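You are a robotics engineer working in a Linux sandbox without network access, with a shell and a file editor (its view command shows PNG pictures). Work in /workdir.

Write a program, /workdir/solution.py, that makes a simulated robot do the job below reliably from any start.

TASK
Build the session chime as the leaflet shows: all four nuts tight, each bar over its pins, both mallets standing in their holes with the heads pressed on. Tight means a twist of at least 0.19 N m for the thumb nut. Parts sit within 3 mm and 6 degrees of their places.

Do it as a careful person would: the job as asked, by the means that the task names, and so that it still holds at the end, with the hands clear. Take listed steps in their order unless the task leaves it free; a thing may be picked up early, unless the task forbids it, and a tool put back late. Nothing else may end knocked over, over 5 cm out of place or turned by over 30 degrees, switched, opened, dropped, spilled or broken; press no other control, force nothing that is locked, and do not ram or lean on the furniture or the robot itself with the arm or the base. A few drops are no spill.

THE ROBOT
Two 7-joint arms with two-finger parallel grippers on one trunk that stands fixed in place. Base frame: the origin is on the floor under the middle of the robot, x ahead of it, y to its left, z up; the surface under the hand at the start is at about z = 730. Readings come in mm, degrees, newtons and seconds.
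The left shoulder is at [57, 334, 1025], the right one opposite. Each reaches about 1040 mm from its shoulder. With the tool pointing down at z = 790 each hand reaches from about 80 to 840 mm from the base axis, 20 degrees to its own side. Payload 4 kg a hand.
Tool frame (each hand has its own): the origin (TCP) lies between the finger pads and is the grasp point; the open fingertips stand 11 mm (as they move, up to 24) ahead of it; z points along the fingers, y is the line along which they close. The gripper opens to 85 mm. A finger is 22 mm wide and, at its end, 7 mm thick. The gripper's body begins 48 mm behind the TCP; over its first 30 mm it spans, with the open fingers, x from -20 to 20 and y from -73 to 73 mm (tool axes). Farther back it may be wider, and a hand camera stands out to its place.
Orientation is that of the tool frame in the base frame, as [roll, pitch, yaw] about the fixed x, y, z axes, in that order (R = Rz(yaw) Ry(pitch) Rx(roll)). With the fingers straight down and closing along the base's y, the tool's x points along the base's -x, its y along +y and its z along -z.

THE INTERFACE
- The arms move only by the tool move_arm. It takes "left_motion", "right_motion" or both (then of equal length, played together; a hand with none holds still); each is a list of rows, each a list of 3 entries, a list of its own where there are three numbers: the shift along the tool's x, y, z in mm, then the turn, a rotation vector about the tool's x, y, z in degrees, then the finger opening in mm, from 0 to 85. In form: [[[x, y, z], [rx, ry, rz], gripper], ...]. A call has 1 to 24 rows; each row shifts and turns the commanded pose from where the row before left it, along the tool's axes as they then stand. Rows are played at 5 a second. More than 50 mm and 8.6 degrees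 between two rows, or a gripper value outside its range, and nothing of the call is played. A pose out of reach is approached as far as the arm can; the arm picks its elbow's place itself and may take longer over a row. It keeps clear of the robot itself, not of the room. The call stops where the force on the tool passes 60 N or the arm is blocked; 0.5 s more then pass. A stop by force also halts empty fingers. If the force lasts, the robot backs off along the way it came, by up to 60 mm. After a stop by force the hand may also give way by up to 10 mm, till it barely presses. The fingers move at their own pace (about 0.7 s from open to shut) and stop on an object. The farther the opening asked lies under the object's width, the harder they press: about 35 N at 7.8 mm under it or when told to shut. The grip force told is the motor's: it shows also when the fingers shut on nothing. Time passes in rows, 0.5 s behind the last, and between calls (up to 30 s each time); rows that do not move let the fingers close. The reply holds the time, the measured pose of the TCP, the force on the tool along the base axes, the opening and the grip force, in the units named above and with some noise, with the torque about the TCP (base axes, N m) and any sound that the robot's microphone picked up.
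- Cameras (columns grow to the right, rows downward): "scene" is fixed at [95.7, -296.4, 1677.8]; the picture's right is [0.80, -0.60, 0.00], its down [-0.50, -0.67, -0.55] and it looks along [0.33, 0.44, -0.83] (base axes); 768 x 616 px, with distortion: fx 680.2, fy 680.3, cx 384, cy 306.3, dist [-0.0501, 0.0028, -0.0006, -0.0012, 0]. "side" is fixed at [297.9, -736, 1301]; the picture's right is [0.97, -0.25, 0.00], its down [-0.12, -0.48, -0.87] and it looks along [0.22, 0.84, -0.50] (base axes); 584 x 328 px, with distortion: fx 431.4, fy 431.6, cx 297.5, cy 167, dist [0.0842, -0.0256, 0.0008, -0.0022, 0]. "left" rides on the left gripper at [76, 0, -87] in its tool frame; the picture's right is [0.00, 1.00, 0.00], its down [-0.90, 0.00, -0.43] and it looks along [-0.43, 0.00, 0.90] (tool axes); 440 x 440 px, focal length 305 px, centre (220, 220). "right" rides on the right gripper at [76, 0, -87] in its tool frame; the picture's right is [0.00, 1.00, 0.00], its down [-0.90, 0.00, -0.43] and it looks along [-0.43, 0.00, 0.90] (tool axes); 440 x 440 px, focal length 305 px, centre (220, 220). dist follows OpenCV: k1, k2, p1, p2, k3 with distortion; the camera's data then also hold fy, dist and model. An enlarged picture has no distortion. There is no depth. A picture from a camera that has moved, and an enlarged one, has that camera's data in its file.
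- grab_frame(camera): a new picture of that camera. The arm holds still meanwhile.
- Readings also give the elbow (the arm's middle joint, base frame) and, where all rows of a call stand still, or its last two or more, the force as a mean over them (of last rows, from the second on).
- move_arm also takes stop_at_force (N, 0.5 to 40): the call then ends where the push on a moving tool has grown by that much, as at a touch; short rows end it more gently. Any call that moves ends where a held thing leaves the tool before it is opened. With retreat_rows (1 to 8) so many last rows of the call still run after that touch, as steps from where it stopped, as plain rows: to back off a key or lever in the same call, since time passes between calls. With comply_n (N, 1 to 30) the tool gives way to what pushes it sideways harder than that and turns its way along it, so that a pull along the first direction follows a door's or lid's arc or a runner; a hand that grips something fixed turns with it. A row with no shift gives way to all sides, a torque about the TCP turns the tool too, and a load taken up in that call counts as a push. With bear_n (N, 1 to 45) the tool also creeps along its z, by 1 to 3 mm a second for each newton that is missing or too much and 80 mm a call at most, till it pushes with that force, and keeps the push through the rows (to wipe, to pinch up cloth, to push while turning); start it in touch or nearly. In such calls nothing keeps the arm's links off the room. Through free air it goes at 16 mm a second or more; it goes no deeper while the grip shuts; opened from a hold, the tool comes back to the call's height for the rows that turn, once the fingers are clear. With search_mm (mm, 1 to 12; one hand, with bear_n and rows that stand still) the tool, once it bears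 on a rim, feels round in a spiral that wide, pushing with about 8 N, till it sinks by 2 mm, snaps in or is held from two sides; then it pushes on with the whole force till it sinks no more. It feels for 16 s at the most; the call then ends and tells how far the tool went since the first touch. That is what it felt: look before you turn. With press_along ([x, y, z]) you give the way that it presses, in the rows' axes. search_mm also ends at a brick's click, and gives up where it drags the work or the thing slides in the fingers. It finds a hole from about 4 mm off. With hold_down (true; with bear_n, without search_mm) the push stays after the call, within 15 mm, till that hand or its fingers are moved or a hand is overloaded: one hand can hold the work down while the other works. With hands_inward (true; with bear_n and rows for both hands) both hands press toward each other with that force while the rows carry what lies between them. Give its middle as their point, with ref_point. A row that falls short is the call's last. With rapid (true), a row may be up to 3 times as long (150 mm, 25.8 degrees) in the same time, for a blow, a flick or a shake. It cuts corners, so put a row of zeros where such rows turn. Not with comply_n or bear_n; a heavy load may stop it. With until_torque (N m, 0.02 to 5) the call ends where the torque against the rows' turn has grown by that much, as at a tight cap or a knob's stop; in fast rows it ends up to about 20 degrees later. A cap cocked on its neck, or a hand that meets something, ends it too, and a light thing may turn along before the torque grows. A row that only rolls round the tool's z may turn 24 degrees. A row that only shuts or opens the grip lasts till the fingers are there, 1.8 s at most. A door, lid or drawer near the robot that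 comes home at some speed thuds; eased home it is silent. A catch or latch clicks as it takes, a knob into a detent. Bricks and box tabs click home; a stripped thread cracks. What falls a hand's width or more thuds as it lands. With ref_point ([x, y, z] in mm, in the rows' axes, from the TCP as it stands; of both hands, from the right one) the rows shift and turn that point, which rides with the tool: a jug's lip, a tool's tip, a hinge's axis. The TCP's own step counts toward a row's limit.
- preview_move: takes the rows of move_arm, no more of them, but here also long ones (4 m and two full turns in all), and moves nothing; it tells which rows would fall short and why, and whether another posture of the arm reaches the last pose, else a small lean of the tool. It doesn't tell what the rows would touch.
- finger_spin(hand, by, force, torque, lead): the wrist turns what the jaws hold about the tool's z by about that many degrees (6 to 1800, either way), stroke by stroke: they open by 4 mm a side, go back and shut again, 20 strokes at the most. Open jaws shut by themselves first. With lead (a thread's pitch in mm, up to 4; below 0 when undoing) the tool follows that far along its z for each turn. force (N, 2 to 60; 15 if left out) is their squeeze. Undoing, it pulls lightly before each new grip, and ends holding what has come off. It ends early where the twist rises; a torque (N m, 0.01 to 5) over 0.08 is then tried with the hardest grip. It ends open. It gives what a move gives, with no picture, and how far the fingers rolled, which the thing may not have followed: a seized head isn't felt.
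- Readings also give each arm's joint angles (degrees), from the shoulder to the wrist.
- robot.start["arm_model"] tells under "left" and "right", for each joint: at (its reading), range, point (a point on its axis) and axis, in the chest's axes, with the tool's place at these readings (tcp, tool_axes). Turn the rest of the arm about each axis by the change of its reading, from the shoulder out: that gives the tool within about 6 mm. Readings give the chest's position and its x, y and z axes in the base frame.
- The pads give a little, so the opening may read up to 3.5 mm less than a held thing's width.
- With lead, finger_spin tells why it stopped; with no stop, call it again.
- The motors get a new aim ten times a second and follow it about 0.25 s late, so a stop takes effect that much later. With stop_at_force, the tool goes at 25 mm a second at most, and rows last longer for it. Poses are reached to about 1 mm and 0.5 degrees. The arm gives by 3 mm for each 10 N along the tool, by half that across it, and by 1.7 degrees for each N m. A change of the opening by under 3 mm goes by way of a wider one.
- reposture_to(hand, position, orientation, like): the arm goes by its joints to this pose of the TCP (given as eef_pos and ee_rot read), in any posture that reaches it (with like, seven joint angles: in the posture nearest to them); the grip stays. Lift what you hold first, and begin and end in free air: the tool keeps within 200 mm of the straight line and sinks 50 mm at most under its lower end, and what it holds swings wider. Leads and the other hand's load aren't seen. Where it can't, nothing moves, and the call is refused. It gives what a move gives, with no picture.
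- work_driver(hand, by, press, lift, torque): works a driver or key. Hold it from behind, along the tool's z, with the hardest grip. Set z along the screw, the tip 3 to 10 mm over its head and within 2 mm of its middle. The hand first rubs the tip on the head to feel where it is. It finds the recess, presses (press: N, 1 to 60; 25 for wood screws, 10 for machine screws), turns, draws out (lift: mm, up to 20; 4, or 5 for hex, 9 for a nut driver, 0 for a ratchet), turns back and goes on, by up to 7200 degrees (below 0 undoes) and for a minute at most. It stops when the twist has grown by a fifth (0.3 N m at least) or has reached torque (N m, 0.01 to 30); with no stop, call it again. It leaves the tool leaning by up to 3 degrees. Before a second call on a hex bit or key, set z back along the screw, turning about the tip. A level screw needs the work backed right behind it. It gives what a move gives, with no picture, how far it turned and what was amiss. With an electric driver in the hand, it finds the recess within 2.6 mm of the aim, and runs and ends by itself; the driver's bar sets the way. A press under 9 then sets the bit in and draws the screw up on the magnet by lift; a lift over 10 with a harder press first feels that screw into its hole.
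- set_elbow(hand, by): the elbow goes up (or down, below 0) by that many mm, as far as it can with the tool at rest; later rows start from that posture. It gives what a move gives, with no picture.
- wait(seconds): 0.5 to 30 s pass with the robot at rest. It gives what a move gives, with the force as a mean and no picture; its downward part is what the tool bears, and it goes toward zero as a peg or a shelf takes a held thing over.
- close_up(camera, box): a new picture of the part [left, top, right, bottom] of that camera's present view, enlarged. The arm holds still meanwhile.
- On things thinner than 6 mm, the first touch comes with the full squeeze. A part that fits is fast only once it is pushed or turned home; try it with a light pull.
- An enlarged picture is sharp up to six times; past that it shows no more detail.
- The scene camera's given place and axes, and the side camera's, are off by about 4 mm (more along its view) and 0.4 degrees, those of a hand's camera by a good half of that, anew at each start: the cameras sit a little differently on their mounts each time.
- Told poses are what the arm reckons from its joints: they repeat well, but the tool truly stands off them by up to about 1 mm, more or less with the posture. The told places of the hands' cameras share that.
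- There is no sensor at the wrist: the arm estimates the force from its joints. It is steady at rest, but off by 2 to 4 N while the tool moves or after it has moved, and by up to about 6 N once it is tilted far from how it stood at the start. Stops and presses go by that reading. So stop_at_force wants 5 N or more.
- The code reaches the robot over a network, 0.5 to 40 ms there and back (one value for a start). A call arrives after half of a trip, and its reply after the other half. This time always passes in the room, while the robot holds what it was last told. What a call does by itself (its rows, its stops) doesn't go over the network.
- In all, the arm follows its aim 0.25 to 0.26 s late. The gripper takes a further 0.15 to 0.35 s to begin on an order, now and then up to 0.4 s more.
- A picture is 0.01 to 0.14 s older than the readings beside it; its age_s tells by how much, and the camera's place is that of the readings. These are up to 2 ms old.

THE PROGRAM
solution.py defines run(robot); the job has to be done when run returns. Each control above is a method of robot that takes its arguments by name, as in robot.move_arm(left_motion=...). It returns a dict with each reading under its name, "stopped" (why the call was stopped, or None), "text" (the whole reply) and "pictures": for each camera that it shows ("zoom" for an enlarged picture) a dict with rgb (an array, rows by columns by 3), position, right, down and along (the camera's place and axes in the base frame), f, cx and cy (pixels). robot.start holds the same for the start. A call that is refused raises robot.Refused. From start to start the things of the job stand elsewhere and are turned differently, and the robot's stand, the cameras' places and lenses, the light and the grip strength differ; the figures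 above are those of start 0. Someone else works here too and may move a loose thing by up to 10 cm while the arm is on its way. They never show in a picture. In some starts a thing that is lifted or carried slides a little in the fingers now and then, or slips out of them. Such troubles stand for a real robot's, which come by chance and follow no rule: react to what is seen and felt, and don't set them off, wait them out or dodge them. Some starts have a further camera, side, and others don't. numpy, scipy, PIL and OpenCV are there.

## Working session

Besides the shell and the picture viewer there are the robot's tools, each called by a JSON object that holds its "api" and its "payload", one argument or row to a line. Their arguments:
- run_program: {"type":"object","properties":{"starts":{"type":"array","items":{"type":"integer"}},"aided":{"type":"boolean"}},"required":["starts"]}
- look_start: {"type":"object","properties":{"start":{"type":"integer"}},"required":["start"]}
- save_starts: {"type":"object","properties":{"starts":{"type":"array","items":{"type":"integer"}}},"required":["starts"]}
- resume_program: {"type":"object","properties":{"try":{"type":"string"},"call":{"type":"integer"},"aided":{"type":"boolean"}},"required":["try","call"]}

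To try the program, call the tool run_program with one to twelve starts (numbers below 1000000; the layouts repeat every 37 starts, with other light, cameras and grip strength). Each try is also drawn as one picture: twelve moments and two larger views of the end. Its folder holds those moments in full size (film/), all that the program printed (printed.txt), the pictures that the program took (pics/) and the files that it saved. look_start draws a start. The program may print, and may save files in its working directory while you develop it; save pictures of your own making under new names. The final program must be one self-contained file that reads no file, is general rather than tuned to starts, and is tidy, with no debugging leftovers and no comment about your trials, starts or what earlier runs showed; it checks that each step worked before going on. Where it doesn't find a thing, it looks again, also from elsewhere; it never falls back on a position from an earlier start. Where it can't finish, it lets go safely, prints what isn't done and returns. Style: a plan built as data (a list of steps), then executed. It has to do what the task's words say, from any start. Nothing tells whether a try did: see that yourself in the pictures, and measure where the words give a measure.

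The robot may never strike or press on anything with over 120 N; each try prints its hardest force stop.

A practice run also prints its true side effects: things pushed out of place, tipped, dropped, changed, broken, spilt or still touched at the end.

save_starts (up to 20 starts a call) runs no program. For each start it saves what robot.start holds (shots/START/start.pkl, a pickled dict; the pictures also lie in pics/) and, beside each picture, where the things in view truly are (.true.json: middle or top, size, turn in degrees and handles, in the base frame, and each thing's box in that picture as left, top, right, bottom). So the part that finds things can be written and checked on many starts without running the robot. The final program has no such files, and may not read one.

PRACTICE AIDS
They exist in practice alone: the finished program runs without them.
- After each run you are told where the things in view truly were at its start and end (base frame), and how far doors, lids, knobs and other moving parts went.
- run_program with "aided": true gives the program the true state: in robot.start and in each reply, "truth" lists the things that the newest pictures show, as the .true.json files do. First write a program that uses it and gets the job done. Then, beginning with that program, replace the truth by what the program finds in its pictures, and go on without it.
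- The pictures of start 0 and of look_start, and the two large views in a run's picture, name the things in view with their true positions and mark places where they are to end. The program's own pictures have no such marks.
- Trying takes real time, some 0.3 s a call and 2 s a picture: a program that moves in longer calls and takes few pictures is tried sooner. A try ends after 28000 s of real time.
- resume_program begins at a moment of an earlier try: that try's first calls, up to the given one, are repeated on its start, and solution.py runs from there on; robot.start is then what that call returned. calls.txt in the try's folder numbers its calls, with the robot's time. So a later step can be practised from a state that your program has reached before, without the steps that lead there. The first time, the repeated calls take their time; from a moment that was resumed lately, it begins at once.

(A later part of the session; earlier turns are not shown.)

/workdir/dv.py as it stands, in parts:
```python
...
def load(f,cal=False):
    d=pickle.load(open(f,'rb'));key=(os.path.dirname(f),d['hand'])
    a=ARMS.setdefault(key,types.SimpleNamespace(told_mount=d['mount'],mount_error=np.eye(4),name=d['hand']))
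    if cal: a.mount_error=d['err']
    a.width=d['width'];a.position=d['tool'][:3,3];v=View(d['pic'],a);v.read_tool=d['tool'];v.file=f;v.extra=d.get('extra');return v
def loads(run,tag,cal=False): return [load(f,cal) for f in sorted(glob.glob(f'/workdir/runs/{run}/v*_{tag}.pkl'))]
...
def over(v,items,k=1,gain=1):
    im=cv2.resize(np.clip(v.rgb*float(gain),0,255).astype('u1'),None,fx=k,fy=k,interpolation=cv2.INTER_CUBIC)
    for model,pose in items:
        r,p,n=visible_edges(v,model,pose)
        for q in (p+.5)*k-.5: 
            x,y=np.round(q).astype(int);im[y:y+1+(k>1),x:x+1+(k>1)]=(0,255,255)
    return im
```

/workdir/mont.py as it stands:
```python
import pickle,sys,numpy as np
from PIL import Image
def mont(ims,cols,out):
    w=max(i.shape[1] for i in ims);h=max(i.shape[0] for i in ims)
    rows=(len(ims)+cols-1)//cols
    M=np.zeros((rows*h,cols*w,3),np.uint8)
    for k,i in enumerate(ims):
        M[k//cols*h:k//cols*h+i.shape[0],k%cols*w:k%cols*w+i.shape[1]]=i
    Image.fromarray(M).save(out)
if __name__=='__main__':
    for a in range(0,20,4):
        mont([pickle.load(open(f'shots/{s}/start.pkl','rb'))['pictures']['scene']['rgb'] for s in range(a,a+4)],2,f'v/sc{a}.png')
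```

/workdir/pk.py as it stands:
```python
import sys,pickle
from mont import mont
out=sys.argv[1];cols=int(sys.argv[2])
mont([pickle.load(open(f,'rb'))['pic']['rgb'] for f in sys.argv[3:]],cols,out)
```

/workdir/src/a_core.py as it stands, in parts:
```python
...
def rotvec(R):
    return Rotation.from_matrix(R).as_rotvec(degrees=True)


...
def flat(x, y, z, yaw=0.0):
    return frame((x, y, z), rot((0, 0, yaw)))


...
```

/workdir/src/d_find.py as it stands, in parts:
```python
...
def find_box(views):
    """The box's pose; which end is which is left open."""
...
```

```bash
cd /workdir && cat > t15.py <<'E'
from dv import *
TR={1:(471,42,95),2:(653,30,-89),3:(641,132,-90),4:(470,9,172),5:(563,-33,-89),7:(537,-34,-90),14:(550,-42,-103),17:(506,29,95)}
def show(T): return np.round(T[:3,3],1).tolist(),np.round(rotvec(T[:3,:3]),1).tolist()
if __name__=='__main__':
  ims=[]
  for s in (1,14,4,7):
    run=f'013_start{s}'
    V=loads(run,'survey');B,sh=find_box(V);print(s,show(B),round(sh,2),TR[s])
    for hand in ('right','left'):
        Vb=[v for v in loads(run,'box') if v.arm.name==hand]
        if not Vb or (s,hand) in((14,'right'),(4,'left'),(7,'left')): continue
        T=flat(*TR[s][:2],766,TR[s][2])
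        for v in Vb: ims.append(over(v,[(box_edges,T)],gain=1.6))
  mont(ims,4,'v/a.png')
E
python3 t15.py
```

```text
1 ([471.9, 39.6, 765.6], [-0.0, 0.0, 95.8]) 0.58 (471, 42, 95)
14 ([550.7, -39.1, 765.9], [-0.0, -0.0, -102.6]) 0.72 (550, -42, -103)
4 ([470.9, 10.8, 768.0], [0.0, -0.0, 171.8]) 0.77 (470, 9, 172)
7 ([539.1, -35.2, 767.3], [-0.0, -0.0, -90.0]) 0.54 (537, -34, -90)
```

View /workdir/v/a.png

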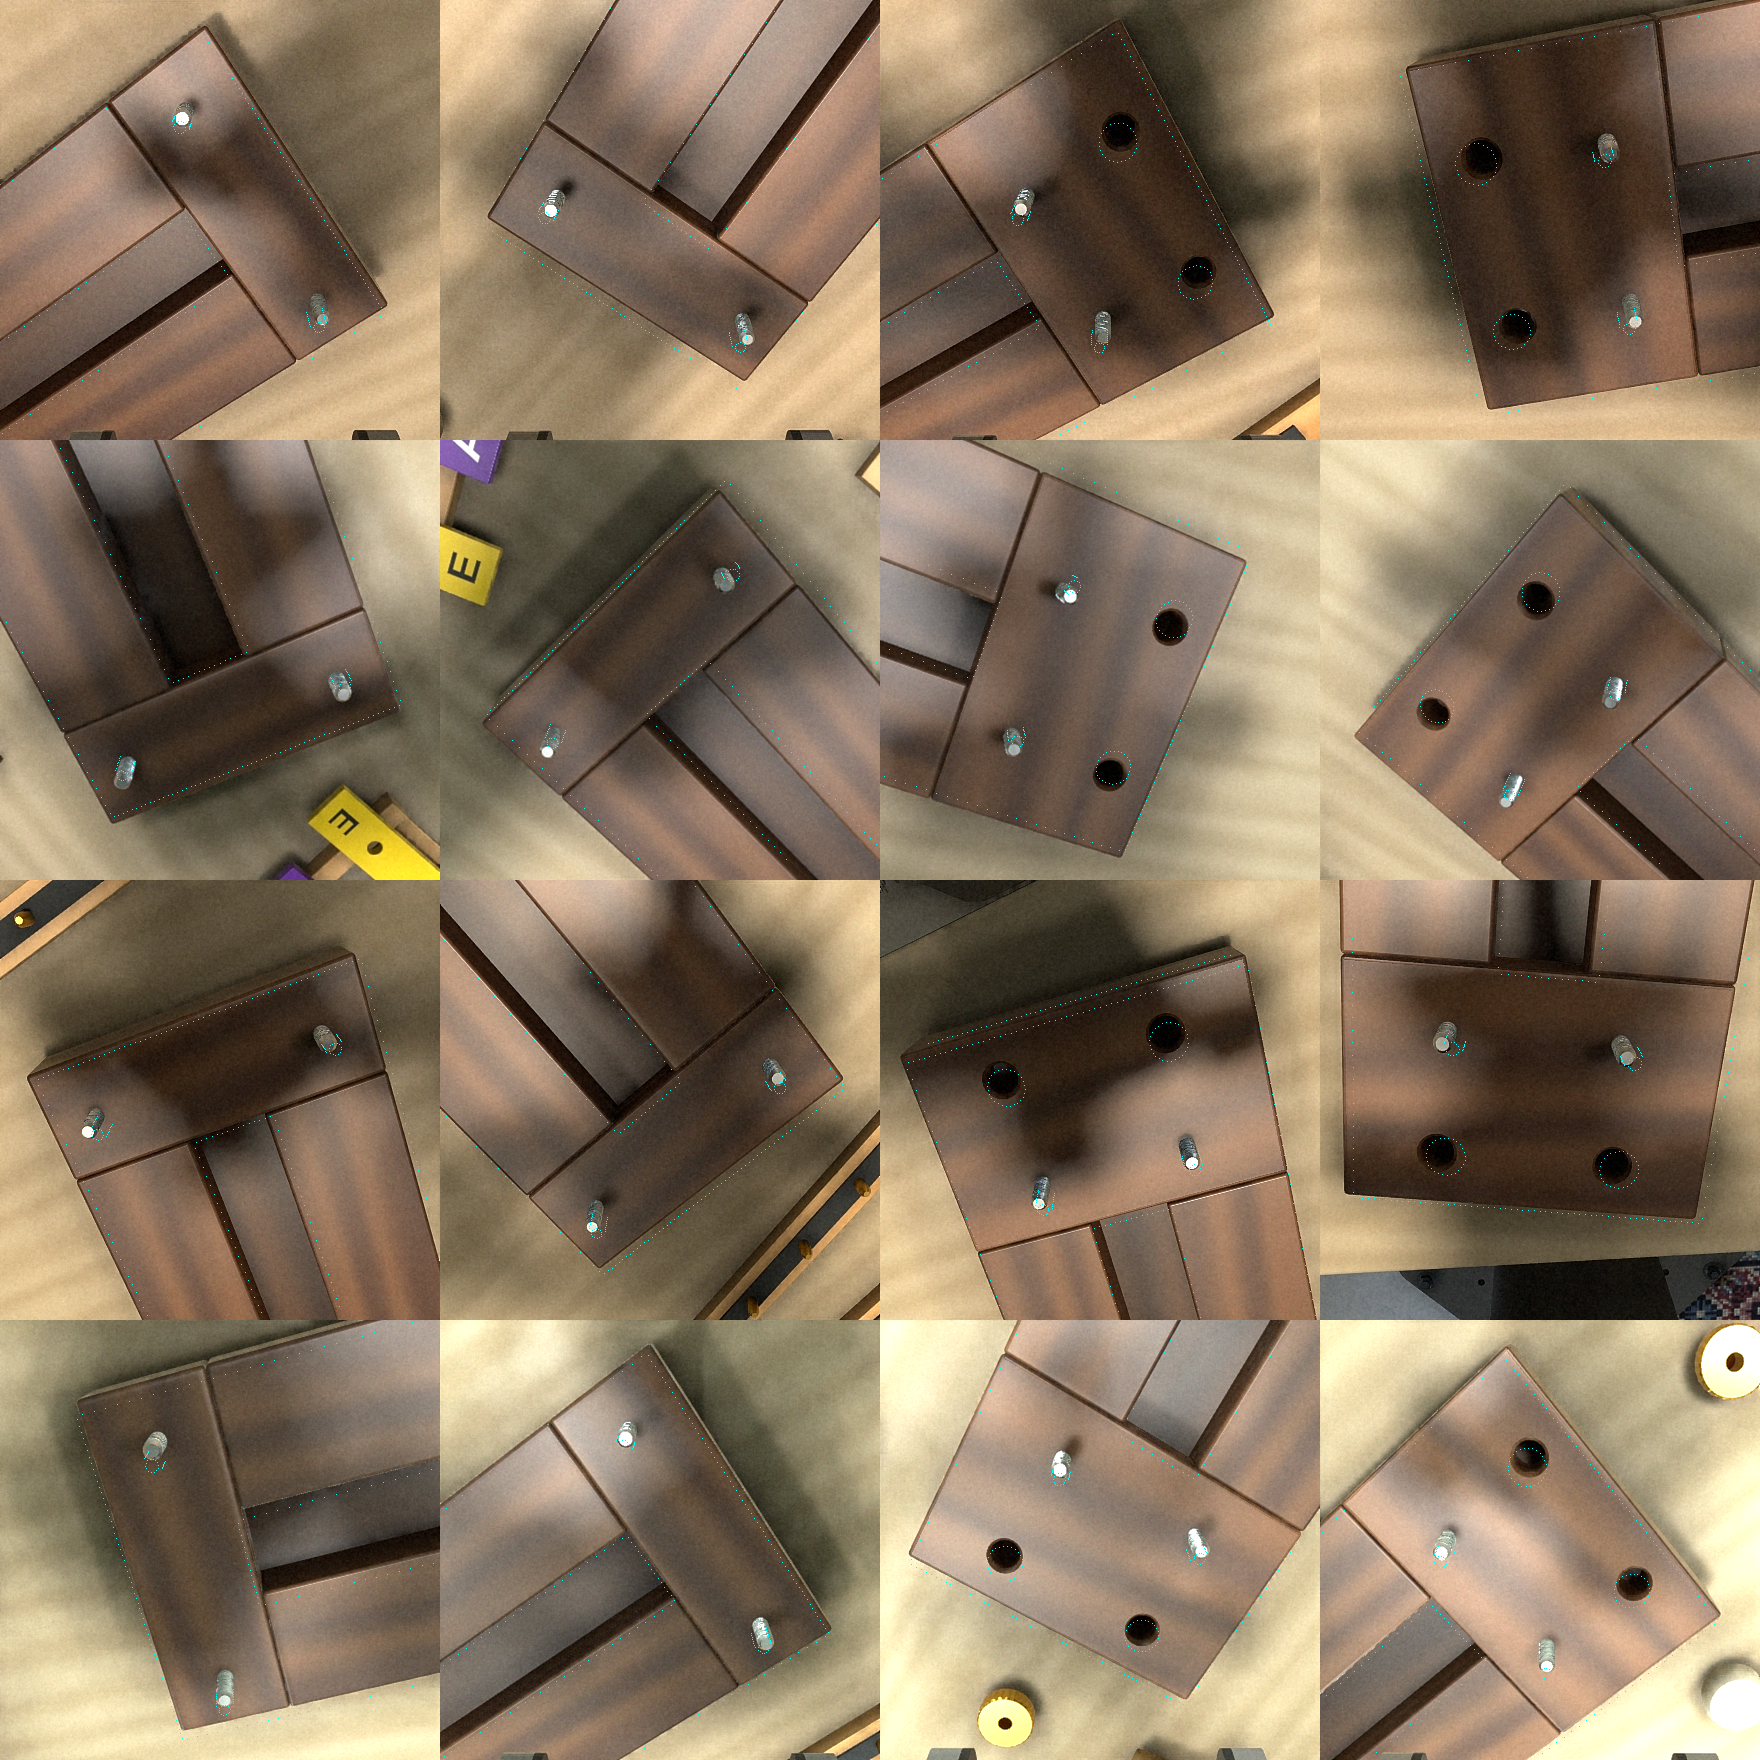

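```bash
cd /workdir && echo == 17; tail -22 runs/013_start17/log.txt | cut -c1-190; echo == 2; sed -n '/GRIP mallet stick 2/,$p' runs/013_start2/log.txt | cut -c1-190 | grep -v "^  way" | sed -n '14,95p'
```

```text
== 17
  #197 r [269.7, -419.9, 1100.3] yaw -0.2 tilt 0.4 F [1.7, 0.6, 0.2] w 45.5 el [-44, -391, 1428] j7 6  
  way 3 z 1100 margin 16
  #198 l [556.6, 358.9, 832.5] yaw -94.0 tilt 0.2 F [-0.6, -0.2, 0.4] w 31.2 el [341, 571, 1225] j7 50  
sight 0.94 ([-0.4, 0.1, 0.5], [0.0, 0.0, -0.1])
  #200 l [556.0, 358.6, 786.9] yaw -94.0 tilt 0.2 F [-0.8, -0.7, 1.2] w 31.2 el [354, 575, 1200] j7 48  
sight 0.95 ([0.4, 0.0, -0.3], [-0.0, 0.0, -0.0])
  #202 l [556.2, 358.8, 786.2] yaw -94.0 tilt 0.1 F [-1.0, 0.0, -0.2] w 31.2 el [354, 575, 1200] j7 48  
  #203 l [557.1, 358.4, 766.1] yaw -94.0 tilt 0.2 F [-0.7, 0.3, 1.1] w 31.2 el [361, 576, 1187] j7 47 {'stop_at_force': 7.0} 
sight 0.96 ([-0.4, 0.1, 0.5], [0.0, 0.0, -0.0])
  #205 l [557.0, 358.4, 766.2] yaw -94.5 tilt 0.1 F [-0.1, -0.7, 1.4] w 22.0 el [360, 576, 1187] j7 47  
  #206 l [556.5, 358.5, 778.2] yaw -94.5 tilt 0.1 F [-1.2, -1.0, -1.4] w 22.0 el [357, 576, 1194] j7 48  
  #207 l [557.1, 358.7, 810.9] yaw -94.5 tilt 0.1 F [-1.2, -0.4, -0.2] w 22.0 el [348, 574, 1212] j7 49  
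held 0.83 ([-0.0, -0.6, -1.3], [-0.2, -1.2, 0.2]) H [0.2, 0.1, 18.3]
  way 3 z 843 margin 16
  #209 l [529.6, 41.0, 841.9] yaw -25.0 tilt 1.5 F [-0.2, 0.4, 0.8] w 22.0 el [464, 352, 1142] j7 -54  
NOTE red bar: the left arm did not get there (out of reach)
SET DOWN ([660.0, 0.0, 736.0], [0.0, 0.0, 127.8])
  way 3 z 842 margin 16
  #210 l [532.7, 41.5, 842.9] yaw -25.1 tilt 1.0 F [-0.5, -0.3, -0.5] w 22.0 el [464, 350, 1142] j7 -53  
NOTE FATAL red bar the left arm did not get there (out of reach)
  way 3 z 1100 margin 16
  #211 l [533.8, 42.4, 890.9] yaw -24.6 tilt 1.5 F [0.0, -0.3, -0.4] w 22.0 el [446, 349, 1192] j7 -50  
== 2
held 0.89 ([2.2, 0.0, -1.8], [-0.0, 1.1, 0.0]) H [-4.4, 0.0, -16.1]
box check 0.68 ([-0.0, -0.0, 0.4], [-0.0, -0.0, -0.0])
  #350 r [629.5, -135.9, 899.8] yaw 46.2 tilt 2.1 F [2.4, -0.5, 1.1] w 8.8 el [366, -257, 1304] j7 22  
  #351 r [629.6, -135.7, 868.8] yaw 46.2 tilt 2.1 F [2.1, -1.1, 1.6] w 8.8 el [374, -255, 1295] j7 21 {'stop_at_force': 7.0} 
INSERT left -4.0 [-0.17  0.46]
  #352 r [629.8, -135.9, 870.0] yaw 46.2 tilt 2.0 F [3.0, -0.4, 1.1] w 20.3 el [374, -255, 1295] j7 21  
  #353 r [631.2, -134.8, 921.5] yaw 46.2 tilt 2.0 F [0.9, 0.8, 0.6] w 20.3 el [363, -256, 1308] j7 22  
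  #354 r [632.5, -133.5, 973.1] yaw 46.2 tilt 2.0 F [0.7, 0.1, 0.9] w 45.5 el [356, -256, 1315] j7 23  
PLACED mallet stick 2 0.91 ([0.6, 0.3, -0.4], [-0.0, 0.0, 0.0])
GRIP mallet head 1 right ([498.9, -264.8, 751.1], [-0.0, -0.0, -0.0]) cost 0/5 roll 0 skew 0 bite 18.0 of 133
  #356 r [498.5, -263.7, 834.8] yaw 69.0 tilt 0.1 F [2.3, 0.0, 1.2] w 45.5 el [298, -349, 1371] j7 48  
sight 0.80 ([0.4, 0.4, 1.6], [-0.0, 0.0, -0.0])
  #358 r [499.1, -264.1, 790.2] yaw 69.0 tilt 0.1 F [0.4, -0.6, 0.6] w 45.5 el [327, -344, 1350] j7 46  
sight 0.74 ([-0.4, -0.2, -0.5], [0.0, -0.0, 0.0])
  #360 r [498.3, -264.3, 790.2] yaw 69.0 tilt 0.1 F [1.3, 0.0, 0.1] w 45.5 el [326, -344, 1351] j7 46  
  #361 r [499.1, -264.9, 757.7] yaw 69.0 tilt 0.1 F [2.2, 0.2, 1.0] w 45.5 el [347, -339, 1332] j7 45 {'stop_at_force': 7.0} 
sight 0.69 ([0.2, 0.1, -0.5], [0.0, -0.0, 0.0])
  #363 r [499.1, -264.9, 757.8] yaw 69.0 tilt 0.1 F [1.6, 0.5, 1.3] w 26.5 el [347, -339, 1332] j7 45  
  #364 r [498.6, -264.7, 770.3] yaw 69.0 tilt 0.1 F [0.1, -0.5, 0.1] w 26.5 el [339, -341, 1340] j7 45  
  #365 r [498.8, -264.4, 803.1] yaw 69.0 tilt 0.1 F [2.7, -0.4, -0.6] w 26.5 el [318, -346, 1357] j7 46  
held 0.66 ([0.3, 0.3, -0.5], [-0.4, -0.4, 0.0]) H [0.1, 0.1, 6.4]
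  #367 r [686.7, -137.7, 946.9] yaw 16.1 tilt 0.6 F [-0.1, 1.6, -0.1] w 26.5 el [390, -243, 1271] j7 -3  
held 0.68 ([0.2, -0.1, -0.1], [0.1, 0.8, 0.0]) H [-0.1, 0.0, 6.5]
stick 0.79 ([0.3, 0.3, -10.1], [-0.2, -0.0, 0.0])
  #369 r [687.8, -138.1, 920.6] yaw 16.1 tilt 0.4 F [1.2, -0.8, 1.0] w 26.5 el [395, -243, 1264] j7 -3  
  #370 r [688.2, -138.2, 910.3] yaw 16.1 tilt 0.2 F [0.3, 0.5, 5.3] w 26.5 el [396, -244, 1263] j7 -3 {'stop_at_force': 7.0} 
INSERT left -1.1 [ 0.73 -0.1 ]
  #371 r [689.5, -137.6, 904.0] yaw 16.1 tilt 0.4 F [0.4, 1.5, 15.0] w 26.5 el [396, -244, 1263] j7 -3 {'stop_at_force': 14}  heard: snap
PRESS left -1.4 True
  #372 r [689.7, -137.5, 903.7] yaw 16.1 tilt 0.3 F [0.2, -0.5, 1.2] w 39.3 el [396, -244, 1263] j7 -3  
  #373 r [687.6, -138.0, 919.0] yaw 16.1 tilt 0.2 F [0.5, -0.9, 1.7] w 39.3 el [394, -243, 1265] j7 -3  
NOTE mallet head 1: the right arm did not get there (out of reach)
GRIP mallet head 1 right ([856.1, -270.5, 750.8], [-0.0, -0.0, -0.0]) cost 9/14 roll 0 skew 0 bite 18.0 of 33
  #374 r [827.5, -273.6, 832.6] yaw 4.5 tilt 16.5 F [0.0, -0.2, -0.2] w 45.2 el [438, -314, 1210] j7 -1  
sight 0.63 ([1.2, -0.6, 4.8], [-0.0, 0.0, -0.0])
  #376 r [842.6, -272.0, 793.8] yaw 4.4 tilt 17.0 F [0.1, -0.6, 0.0] w 45.2 el [452, -313, 1176] j7 -1  
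sight 0.81 ([0.8, -0.1, -0.2], [-0.0, -0.0, 0.0])
  #378 r [843.9, -272.3, 794.1] yaw 4.4 tilt 17.0 F [0.4, 0.0, 0.9] w 45.2 el [453, -313, 1175] j7 -1  
  #379 r [852.8, -271.8, 763.2] yaw 4.4 tilt 17.0 F [1.0, -0.2, -0.2] w 45.2 el [462, -312, 1147] j7 -0 {'stop_at_force': 7.0} 
sight 0.84 ([0.2, 0.1, -2.5], [0.0, -0.0, 0.0])
  #381 r [852.9, -271.7, 764.0] yaw 4.4 tilt 17.0 F [1.9, 0.9, 1.9] w 25.5 el [462, -312, 1147] j7 -0  
  #382 r [853.1, -271.4, 774.9] yaw 4.4 tilt 17.0 F [2.2, -2.1, -0.7] w 25.5 el [461, -311, 1152] j7 -0  
  #383 r [853.0, -271.5, 808.1] yaw 4.4 tilt 17.0 F [1.6, 0.9, -0.3] w 25.5 el [456, -312, 1165] j7 -0  
held 0.85 ([0.1, 0.2, -1.7], [-0.4, 0.6, 0.0]) H [1.6, -0.0, 12.9]
  #385 r [681.8, -139.7, 953.0] yaw 16.1 tilt 16.1 F [-0.7, 0.9, 1.2] w 25.5 el [320, -267, 1350] j7 -4  
held 0.63 ([0.0, 0.1, -0.0], [-0.5, 0.0, -0.0]) H [1.5, 0.0, 12.9]
stick 0.38 ([-1.0, 5.2, -10.0], [0.1, 0.3, -0.0])
NOTE mallet head 1: the stick is not where it was
SET DOWN ([540.0, -90.0, 752.0], [-0.0, -0.0, -154.1])
  #387 r [534.6, -91.8, 789.2] yaw 25.6 tilt 16.1 F [1.0, -0.5, -0.2] w 25.5 el [308, -221, 1347] j7 -11  
  #388 r [535.7, -92.5, 764.5] yaw 26.1 tilt 16.5 F [0.8, -1.6, 2.1] w 25.5 el [321, -212, 1333] j7 -11 {'stop_at_force': 6} stopped in row 15 (right hand): the force on the tool changed by 
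  #389 r [535.8, -92.5, 764.4] yaw 26.1 tilt 16.5 F [0.9, -1.3, 1.8] w 38.7 el [321, -212, 1333] j7 -11  
  #390 r [529.2, -95.2, 788.9] yaw 26.1 tilt 16.5 F [2.0, 0.3, -0.7] w 38.7 el [305, -223, 1350] j7 -11  
  #391 r [515.3, -100.6, 839.0] yaw 26.1 tilt 16.5 F [1.5, -0.1, -0.6] w 44.7 el [269, -244, 1380] j7 -10  
GRIP mallet head 1 right ([540.4, -90.4, 752.0], [-0.0, -0.0, -153.8]) cost 0/4 roll 0 skew 0 bite 18.0 of 126
  #392 r [540.8, -90.5, 835.7] yaw 11.6 tilt 0.2 F [0.2, 0.8, 2.2] w 44.7 el [323, -216, 1333] j7 -17  
sight 0.77 ([-0.6, 0.0, 0.8], [-0.0, 0.0, -0.0])
  #394 r [540.9, -90.3, 789.9] yaw 12.1 tilt 0.2 F [1.4, 0.0, 1.8] w 44.7 el [342, -207, 1312] j7 -17  
sight 0.65 ([-0.1, 0.1, -0.6], [-0.0, 0.0, 0.0])
  #396 r [541.1, -90.2, 790.1] yaw 12.1 tilt 0.2 F [1.6, 0.0, 1.2] w 44.7 el [342, -207, 1312] j7 -17  
  #397 r [540.9, -90.0, 758.0] yaw 12.1 tilt 0.2 F [1.9, 0.1, 2.6] w 44.7 el [355, -200, 1295] j7 -17 {'stop_at_force': 7.0} 
sight 0.75 ([0.3, 0.0, -0.8], [0.0, 0.0, 0.0])
  #399 r [541.2, -90.5, 758.0] yaw 12.1 tilt 0.2 F [1.1, 0.5, 1.6] w 26.8 el [356, -202, 1295] j7 -17  
  #400 r [540.9, -90.3, 769.3] yaw 12.1 tilt 0.2 F [0.5, 0.4, -0.4] w 26.8 el [351, -205, 1302] j7 -17  
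  #401 r [540.8, -89.8, 802.7] yaw 12.1 tilt 0.2 F [1.6, 0.3, 1.7] w 26.8 el [337, -211, 1318] j7 -17  
held 0.69 ([0.5, -0.5, -0.3], [1.1, 0.8, -0.0]) H [-0.7, -0.2, 6.9]
  #403 r [687.5, -139.0, 948.2] yaw 1.1 tilt 1.2 F [-0.3, -1.1, 0.6] w 26.8 el [392, -240, 1267] j7 -15  
held 0.64 ([0.1, 0.1, -0.3], [-0.8, -0.9, 0.0]) H [-0.7, -0.0, 7.2]
stick 0.37 ([0.6, 4.3, -10.1], [0.2, 0.5, 0.0])
NOTE mallet head 1: the stick is not where it was
SET DOWN ([570.0, -240.0, 752.0], [0.0, 0.0, 174.2])
  #405 r [570.7, -239.6, 784.4] yaw -5.8 tilt 0.2 F [0.3, 1.2, 0.4] w 26.8 el [357, -283, 1320] j7 -15  
  #406 r [570.8, -239.8, 758.0] yaw -5.8 tilt 0.2 F [-0.8, -0.5, 1.7] w 26.8 el [370, -281, 1305] j7 -15 {'stop_at_force': 6} stopped in row 16 (right hand): the force on the tool changed by
  #407 r [570.8, -239.8, 758.0] yaw -5.8 tilt 0.2 F [-1.0, -0.1, 1.8] w 38.7 el [370, -281, 1305] j7 -15  
  #408 r [570.7, -239.8, 783.9] yaw -5.8 tilt 0.2 F [1.6, 0.1, -0.7] w 38.7 el [357, -283, 1319] j7 -15  
  #409 r [570.5, -240.3, 836.1] yaw -5.8 tilt 0.2 F [2.0, -1.1, -0.9] w 44.7 el [331, -288, 1344] j7 -15  
NOTE not done: mallet head 1
GRIP mallet head 2 right ([570.1, -239.7, 752.0], [0.0, 0.0, 174.1]) cost 0/4 roll 0 skew 0 bite 18.0 of 101
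  #410 r [570.4, -240.2, 835.9] yaw -4.4 tilt 0.2 F [0.5, -0.8, 0.2] w 44.7 el [332, -289, 1344] j7 -14  
sight 0.70 ([-0.3, 0.0, 0.7], [-0.0, 0.0, -0.0])
  #412 r [570.2, -239.3, 790.2] yaw -4.5 tilt 0.2 F [0.8, -1.3, 1.1] w 44.7 el [353, -282, 1323] j7 -14  
sight 0.69 ([0.3, -0.2, -0.8], [-0.0, 0.0, 0.0])
```

```bash
cd /workdir && python3 - <<'E'
import pickle,numpy as np
s=pickle.load(open('shots/0/start.pkl','rb'))
for h in('left','right'):
    m=s['arm_model'][h]
    for k in m: print(h,k,np.round(np.array(m[k],float),2).tolist())
print(s['text'][:1500])
E
grep -h -o "the commanded pose.*" -r runs/*/log.txt runs/*/printed.txt | sort | uniq -c | sort -rn | head; grep " l \[" runs/013_start17/log.txt | awk '{print $1,$3,$4,$5,$7,$9,"el",$17,$18,$19,$21,$22}' | sed -n '1,200p' | awk 'NR%3==0' | tail -32
```

```text
left at [-39.06, 24.64, -66.67, 86.35, 22.6, 83.87, 151.77]
left range [[-175.0, 175.0], [-126.0, 126.0], [-175.0, 175.0], [2.0, 145.0], [-175.0, 175.0], [-117.0, 117.0], [-175.0, 175.0]]
left point [[60.0, 330.0, -128.4], [56.6, 334.2, 0.0], [120.7, 394.4, 191.2], [186.2, 444.3, 384.9], [366.5, 341.4, 365.1], [459.3, 291.6, 353.7], [459.2, 291.3, 186.3]]
left axis [[0.0, 0.0, -1.0], [-0.63, 0.78, 0.0], [0.32, 0.26, 0.91], [0.4, 0.83, -0.38], [0.88, -0.47, -0.11], [0.47, 0.88, -0.0], [-0.0, -0.0, -1.0]]
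left slides [0.0, 0.0, 0.0, 0.0, 0.0, 0.0, 0.0]
left tcp [459.1, 291.3, 44.2]
left tool_axes [[-1.0, -0.0, 0.0], [-0.0, 1.0, -0.0], [-0.0, -0.0, -1.0]]
right at [-2.65, 31.08, -40.7, 73.5, 19.86, 82.41, 143.49]
right range [[-175.0, 175.0], [-126.0, 126.0], [-175.0, 175.0], [2.0, 145.0], [-175.0, 175.0], [-117.0, 117.0], [-175.0, 175.0]]
right point [[60.0, -330.0, -128.4], [59.8, -335.4, 0.0], [167.9, -346.8, 180.2], [273.1, -346.8, 362.5], [436.0, -219.1, 337.1], [520.3, -156.5, 323.1], [520.2, -156.4, 155.7]]
right axis [[0.0, 0.0, 1.0], [0.05, 1.0, 0.0], [-0.52, 0.02, -0.86], [-0.52, 0.78, 0.34], [-0.8, -0.59, 0.13], [-0.59, 0.8, -0.0], [-0.0, 0.0, 1.0]]
right slides [0.0, 0.0, 0.0, 0.0, 0.0, 0.0, 0.0]
right tcp [520.2, -156.4, 13.6]
right tool_axes [[-1.0, 0.0, -0.0], [0.0, 1.0, -0.0], [0.0, -0.0, -1.0]]
time_s: 0.0
left_eef_pos: [459.0, 291.5, 1068.9]
left_ee_rot: [-180.0, 0.0, -179.9]
left_ft_force: [0.0, 0.0, 0.0]
left_moment: [0.0, 0.0, 0.0]
left_grip_width: 85.3
left_grasp_force: 0.1
left_joint angles: [-39.1, 24.6, -66.7, 86.4, 22.6, 83.9, 151.8]
left_elbow: [186.0, 444.0, 1410.1]
right_eef_pos: [520.3, -156.4, 1038.6]
right_ee_rot: [-180.0, 0.0, 180.0]
right_ft_force: [0.0, 0.0, 0.0]
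right_moment: [0.0, 0.0, 0.0]
right_grip_width: 85.3
right_grasp_force: 0.2
right_joint angles: [-2.7, 31.1, -40.7, 73.5, 19.9, 82.4, 143.5]
right_elbow: [273.3, -347.1, 1387.0]
chest position: [-0.1, 0.2, 1024.8]
chest axes: [[1.0, 0.0004, 0.0], [-0.0004, 1.0, 0.0], [0.0, 0.0, 1.0]]
     10 the commanded pose now lies on the row's line, as far along as the tool got
      2 the commanded pose is now the measured one)
      1 the commanded pose now lies on the row's line, as far along as the tool got"] [-0.16 -0.1   0.1 ]
      1 the commanded pose now lies on the row's line, as far along as the tool got"] [ 0.12 -0.38  0.15]
      1 the commanded pose is now th
#6 [600.2, 380.7, 1099.9] 0.1 32.0 el [155, 257, 1428] 33 
#12 [269.9, 419.3, 1100.1] 0.0 0.2 el [24, 223, 1431] 40 
#36 [522.6, -119.7, 957.2] 13.7 0.0 el [237, 6, 1227] -37 
#41 [491.6, 176.6, 958.3] -121.0 0.4 el [202, 187, 1394] 120 
#47 [662.4, 30.3, 778.7] -107.6 0.2 el [371, 95, 1184] 96 
#52 [661.9, 28.8, 756.3] -107.6 0.2 el [371, 88, 1173] 97 
#56 [472.2, 7.5, 821.3] -88.0 0.7 el [214, 57, 1305] 80 
#60 [472.5, 7.9, 814.8] -87.9 0.5 el [214, 53, 1302] 79 
#63 [472.2, 8.1, 814.7] -88.4 0.4 el [212, 50, 1300] 80 
#66 [472.2, 7.4, 792.0] -88.4 0.4 el [221, 46, 1290] 81 
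#70 [269.7, 419.3, 1099.8] 0.0 0.2 el [-36, 493, 1401] -13 
#202 [556.2, 358.8, 786.2] -94.0 0.1 el [354, 575, 1200] 48 
#206 [556.5, 358.5, 778.2] -94.5 0.1 el [357, 576, 1194] 48 
#210 [532.7, 41.5, 842.9] -25.1 1.0 el [464, 350, 1142] -53 
```

```bash
cd /workdir && python3 - <<'E'
import pickle,numpy as np
for i in range(20):
    s=pickle.load(open(f'shots/{i}/start.pkl','rb'))
    print(i,*[f"{np.round(s[h+'_eef_pos']).astype(int).tolist()} {np.round(s[h+'_joint angles']).astype(int).tolist()}" for h in('left','right')],sep=' | ')
E
grep -n "commanded pose" -r runs/0*/log.txt runs/0*/printed.txt | cut -c1-420 | sed -n '1p;12,16p'
```

```text
0 | [459, 292, 1069] [-39, 25, -67, 86, 23, 84, 152] | [520, -156, 1039] [-3, 31, -41, 74, 20, 82, 144]
1 | [493, 228, 1016] [-28, 38, -72, 86, 36, 83, 134] | [442, -128, 1052] [2, 21, -37, 84, 13, 79, 140]
2 | [499, 218, 1045] [-22, 32, -63, 81, 29, 84, 140] | [519, -160, 1004] [-3, 32, -39, 79, 20, 76, 144]
3 | [564, 444, 1007] [18, 38, 59, 75, -32, 84, -142] | [376, -15, 1088] [44, 18, -2, 76, 1, 85, 135]
4 | [429, 164, 1072] [-1, 16, -34, 86, 9, 81, 147] | [495, -223, 996] [-21, 32, -56, 88, 27, 75, 142]
5 | [414, 200, 1074] [-33, 28, -82, 90, 28, 87, 130] | [497, -221, 1054] [-23, 32, -63, 80, 28, 85, 141]
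6 | [456, 295, 1040] [-43, 30, -75, 91, 29, 82, 145] | [518, -163, 1018] [-3, 31, -39, 77, 19, 78, 144]
7 | [524, 144, 1020] [1, 32, -37, 74, 19, 80, 143] | [488, -238, 980] [-23, 31, -55, 92, 26, 71, 143]
8 | [504, 294, 1078] [-31, 29, -61, 77, 25, 88, 153] | [524, -147, 986] [2, 32, -34, 79, 18, 74, 144]
9 | [512, 184, 992] [-13, 34, -52, 83, 27, 76, 139] | [499, -216, 1032] [-19, 30, -54, 82, 24, 80, 144]
10 | [474, 266, 1084] [-29, 24, -57, 81, 20, 86, 152] | [497, -221, 1038] [-23, 32, -63, 82, 28, 83, 141]
11 | [497, 218, 1023] [-11, 26, -39, 84, 16, 76, 151] | [438, -141, 1082] [-2, 19, -40, 81, 12, 84, 142]
12 | [517, 169, 1020] [-2, 30, -36, 78, 17, 78, 146] | [431, -158, 1089] [-7, 18, -44, 82, 13, 85, 143]
13 | [450, 304, 1036] [-47, 38, -88, 93, 38, 86, 137] | [441, -132, 1043] [2, 21, -37, 86, 13, 78, 141]
14 | [515, 173, 1030] [-4, 29, -39, 77, 18, 80, 146] | [494, -227, 1022] [-25, 33, -64, 85, 30, 80, 140]
15 | [478, 260, 1026] [-9, 19, -25, 89, 8, 74, 163] | [434, -152, 1056] [-4, 19, -41, 86, 13, 79, 142]
16 | [505, 202, 1038] [-9, 27, -40, 80, 17, 80, 149] | [527, -133, 989] [3, 34, -35, 77, 19, 75, 142]
17 | [478, 259, 1031] [140, -46, 85, 91, 46, 93, 126] | [433, -155, 1060] [-6, 19, -44, 86, 13, 80, 142]
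18 | [493, 230, 984] [-14, 27, -41, 90, 18, 70, 150] | [425, -175, 1078] [-13, 17, -48, 86, 13, 82, 144]
19 | [472, 268, 1058] [138, -45, 82, 88, 45, 97, 127] | [448, -101, 1071] [15, 21, -23, 78, 8, 83, 142]
runs/010_start0/log.txt:42:  #43 l [421.4, 49.9, 792.5] yaw -105.5 tilt 0.1 F [2.6, 0.2, 1.9] w 20.2 el [371, 285, 1305] j7 28 {'stop_at_force': 8} stopped in row 12 (left hand): the force on the tool changed by as much as was asked; the commanded pose now lies on the row's line, as far along as the tool got
runs/011_start0/log.txt:237:  #188 l [364.8, -47.1, 804.9] yaw -12.7 tilt 0.4 F [0.2, -1.7, 1.5] w 22.0 el [237, 124, 1346] j7 -38 {'stop_at_force': 8} stopped in row 10 (left hand): the force on the tool changed by as much as was asked; the commanded pose now lies on the row's line, as far along as the tool got
runs/012_start0/log.txt:177:  #144 r [332.4, -79.7, 839.6] yaw 62.9 tilt 0.7 F [1.2, 0.5, -0.4] w 0.0 el [229, -239, 1399] j7 10  stopped in row 10 (right hand): the held thing left the tool; the commanded pose is now th
runs/012_start0/log.txt:178:NOTE thumb nut 3: the right arm did not get there (stopped in row 10 (right hand): the held thing left the tool; the commanded pose is now the measured one)
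runs/012_start0/printed.txt:1:#144 thumb nut 3: the right arm did not get there (stopped in row 10 (right hand): the held thing left the tool; the commanded pose is now the measured one)
```

```bash
cd /workdir
grep -v "^  " runs/013_start2/log.txt | sed -n '5,150p' | egrep "GRIP|held|INSERT|PLACED|SET|box c" | cut -c1-150 | head -90; python3 pk.py v/a.png 4 $(ls runs/013_start7/v*held.pkl | sed -n '2p;4,5p') $(ls runs/013_start7/v*placed.pkl | head -1)
```

```text
GRIP rail 1 left ([770.6, 8.0, 741.6], [-0.0, 0.0, 89.8]) cost 23/30 roll 0 skew 0 bite 9.5 of 115
held 0.92 ([1.3, -0.4, -0.2], [0.2, -0.1, 0.1]) H [2.7, -0.0, 22.4]
held 0.93 ([-0.1, -0.0, -0.1], [-0.2, 0.0, -0.0]) H [2.7, -0.0, 22.5]
box check 0.94 ([-0.4, 0.1, -0.1], [0.0, -0.0, -0.1])
INSERT left -0.1 [-0.06 -0.47]
PLACED rail 1 0.94 ([-0.6, -0.0, 0.4], [0.0, -0.2, -0.0])
GRIP rail 2 left ([819.7, 53.0, 741.0], [-0.0, -0.0, 93.3]) cost 33/42 roll 10 skew 0 bite 4.2 of 9
held 0.85 ([0.2, 0.6, 0.9], [2.0, -0.5, -0.3]) H [1.8, -0.4, 21.7]
held 0.89 ([-0.1, -0.2, -1.2], [-1.7, 0.7, -0.2]) H [1.5, -0.3, 22.9]
box check 0.84 ([0.4, -0.3, 0.7], [-0.0, -0.0, -0.0])
INSERT left 0.0 [-0.38 -0.04]
PLACED rail 2 0.88 ([0.1, 0.2, 0.3], [-0.2, -0.2, -0.0])
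GRIP thumb nut 1 left ([525.7, 25.2, 744.8], [0.0, -0.0, 0.0]) cost 0/8 roll 0 skew 0 bite 11.0 of 389
held 0.93 ([0.3, -0.1, -0.4], [0.2, 0.0, -0.0]) H [-0.5, -0.0, 12.9]
held 0.96 ([0.0, -0.0, -0.1], [-0.3, 0.0, -0.0]) H [-0.5, -0.0, 13.0]
box check 0.73 ([-0.3, 0.1, -1.0], [-0.0, -0.0, 0.1])
INSERT left 0.5 [-0.28  0.09]
PLACED thumb nut 1 0.87 ([-0.1, 0.1, 6.1], [0.0, 0.0, -0.0])
GRIP thumb nut 2 left ([418.2, -61.9, 744.8], [0.0, 0.0, -0.0]) cost 2/11 roll 0 skew 0 bite 11.0 of 262
held 0.94 ([0.3, -0.2, -0.1], [-1.1, -0.1, -0.0]) H [-0.8, 0.1, 12.7]
held 0.94 ([0.2, 0.0, -0.2], [0.2, 0.1, -0.0]) H [-1.0, 0.1, 13.0]
box check 0.82 ([-0.1, -1.0, -0.9], [-0.0, -0.0, -0.1])
INSERT left 1.2 [-0.36 -0.34]
PLACED thumb nut 2 0.92 ([-0.3, 0.6, 7.4], [0.2, -0.2, -0.0])
GRIP thumb nut 3 right ([530.8, -348.8, 743.9], [-0.0, -0.0, -0.0]) cost 0/9 roll 0 skew 0 bite 11.0 of 148
held 0.93 ([0.3, 0.2, 0.7], [0.8, -0.1, -0.0]) H [-0.8, -0.1, 12.3]
held 0.94 ([0.2, -0.0, -0.2], [0.7, -0.4, -0.0]) H [-1.0, -0.1, 12.5]
box check 0.81 ([0.5, 2.0, 1.2], [-0.0, -0.0, -0.2])
INSERT left -0.3 [-0.15 -0.13]
PLACED thumb nut 3 0.87 ([-0.1, 0.6, 5.9], [0.2, 0.6, -0.0])
GRIP red bar left ([617.3, 343.8, 748.8], [0.0, -0.0, 99.8]) cost 2/13 roll 0 skew 0 bite 6.0 of 221
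held 0.86 ([0.2, 0.6, -0.5], [0.1, -0.2, -0.2]) H [0.4, -0.0, 17.1]
held 0.89 ([0.0, 0.0, 0.4], [-0.0, 0.6, -0.0]) H [0.4, -0.0, 16.7]
box check 0.85 ([-0.3, -1.2, -0.2], [-0.0, -0.0, 0.3])
INSERT left 0.8 [ 0.59 -0.07]
PLACED red bar 0.93 ([-0.7, 0.1, 0.7], [0.1, 0.7, 0.1])
GRIP orange bar left ([741.3, 365.5, 749.8], [-0.0, -0.0, 99.9]) cost 2/17 roll 0 skew 0 bite 6.0 of 210
held 0.87 ([-0.1, -0.5, -0.1], [-0.4, -0.1, 0.1]) H [0.1, -0.1, 17.8]
held 0.93 ([0.1, 0.1, 0.2], [-0.2, 0.5, 0.0]) H [-0.0, 0.0, 17.5]
box check 0.82 ([0.0, 0.2, -0.1], [-0.0, -0.0, 0.0])
INSERT left 0.9 [-0.16 -0.05]
PLACED orange bar 0.91 ([-0.4, -0.3, 1.2], [0.0, 1.0, 0.1])
GRIP yellow bar left ([534.2, 329.3, 749.5], [-0.0, -0.0, 99.8]) cost 1/17 roll 0 skew 0 bite 6.0 of 264
held 0.94 ([0.2, -0.2, -0.2], [0.3, -0.3, -0.0]) H [-0.4, 0.0, 18.0]
held 0.92 ([-0.1, -0.0, -1.7], [-0.2, 0.9, -0.2]) H [-0.4, -0.0, 19.7]
box check 0.82 ([-0.6, 0.3, 0.2], [-0.0, -0.0, -0.0])
INSERT left 0.7 [ 0.37 -0.74]
PLACED yellow bar 0.94 ([-0.9, 0.9, 1.5], [-0.1, 1.3, 0.0])
GRIP green bar left ([782.7, 372.7, 749.2], [0.0, -0.0, 99.8]) cost 10/22 roll 3 skew 0 bite 6.0 of 144
held 0.74 ([-0.1, -0.2, -0.6], [-10.1, -0.5, -0.2]) H [-0.1, -0.0, 17.4]
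SET DOWN ([720.0, 480.0, 736.0], [0.0, 0.0, 168.9])
GRIP green bar left ([720.1, 479.7, 736.0], [0.0, 0.0, 168.9]) cost 1/13 roll 0 skew 0 bite 4.8 of 186
held 0.76 ([-0.1, 0.0, -0.7], [-0.3, -0.3, 0.0]) H [-0.4, 0.0, 19.2]
held 0.94 ([0.0, -0.0, 0.4], [-0.2, 0.5, 0.1]) H [-0.4, -0.0, 18.8]
box check 0.80 ([0.3, -0.2, 0.1], [-0.0, -0.0, 0.0])
INSERT left 0.8 [ 0.49 -0.07]
PLACED green bar 0.92 ([-1.2, 0.3, 1.2], [0.1, 0.9, -0.1])
GRIP blue bar left ([658.7, 351.2, 748.5], [0.0, -0.0, 99.9]) cost 2/13 roll 0 skew 0 bite 6.0 of 211
held 0.77 ([-0.2, 0.6, -0.5], [-0.4, -0.4, -0.4]) H [0.0, -0.0, 18.4]
held 0.93 ([-0.2, 0.0, 0.6], [-0.0, 0.8, 0.1]) H [0.2, 0.0, 17.8]
box check 0.79 ([-0.2, 0.4, 0.1], [-0.0, -0.0, 0.0])
INSERT left 0.6 [ 0.17 -0.21]
PLACED blue bar 0.92 ([-0.6, 0.1, 1.2], [0.0, 1.1, -0.1])
GRIP purple bar left ([575.7, 336.5, 749.2], [-0.0, -0.0, 99.8]) cost 2/15 roll 0 skew 0 bite 6.0 of 244
held 0.85 ([0.9, 0.4, -1.3], [-0.1, -0.6, 0.3]) H [-1.3, -0.0, 19.3]
held 0.91 ([-1.4, 0.0, 1.8], [-0.0, 0.8, -0.0]) H [0.1, 0.0, 17.5]
box check 0.81 ([0.0, 0.1, -0.3], [-0.0, 0.0, -0.0])
INSERT left 0.7 [ 0.54 -0.81]
PLACED purple bar 0.91 ([-1.5, 0.6, 2.0], [0.4, 0.9, 0.2])
GRIP pink bar right ([471.4, 144.9, 735.0], [-0.0, 0.0, 50.3]) cost 8/17 roll 0 skew 0 bite 3.8 of 312
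held 0.77 ([-0.2, -0.1, -1.5], [0.0, 0.3, 0.1]) H [-0.0, -0.1, 20.9]
held 0.90 ([0.1, -0.0, 0.4], [-0.0, -0.6, -0.1]) H [0.1, -0.0, 20.5]
box check 0.68 ([0.4, 0.2, -0.1], [-0.0, -0.0, 0.0])
INSERT left 0.5 [0.64 0.08]
PLACED pink bar 0.90 ([1.8, -0.0, 2.5], [-0.2, -0.7, -0.2])
GRIP mallet stick 1 right ([667.7, -253.5, 882.6], [-0.0, -0.0, 0.0]) cost 0/2 roll 0 skew 0 bite 44.0 of 163
held 0.93 ([1.1, 0.3, -2.3], [0.1, 0.6, 0.0]) H [-1.0, 0.1, -18.4]
held 0.92 ([1.8, -0.0, -1.6], [-0.0, 0.9, 0.0]) H [-2.8, 0.0, -16.8]
box check 0.66 ([0.4, 0.4, 0.1], [0.0, -0.0, -0.2])
INSERT left -3.3 [-0.11  0.6 ]
PLACED mallet stick 1 0.91 ([1.4, 0.2, -1.8], [-0.0, 0.3, -0.0])
GRIP mallet stick 2 right ([717.6, -256.7, 882.5], [-0.0, 0.0, 0.0]) cost 0/3 roll 0 skew 0 bite 44.0 of 77
held 0.93 ([2.1, -0.4, -2.2], [-0.0, 1.0, 0.0]) H [-2.2, 0.0, -18.0]
held 0.89 ([2.2, 0.0, -1.8], [-0.0, 1.1, 0.0]) H [-4.4, 0.0, -16.1]
box check 0.68 ([-0.0, -0.0, 0.4], [-0.0, -0.0, -0.0])
INSERT left -4.0 [-0.17  0.46]
PLACED mallet stick 2 0.91 ([0.6, 0.3, -0.4], [-0.0, 0.0, 0.0])
GRIP mallet head 1 right ([498.9, -264.8, 751.1], [-0.0, -0.0, -0.0]) cost 0/5 roll 0 skew 0 bite 18.0 of 133
held 0.66 ([0.3, 0.3, -0.5], [-0.4, -0.4, 0.0]) H [0.1, 0.1, 6.4]
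held 0.68 ([0.2, -0.1, -0.1], [0.1, 0.8, 0.0]) H [-0.1, 0.0, 6.5]
```

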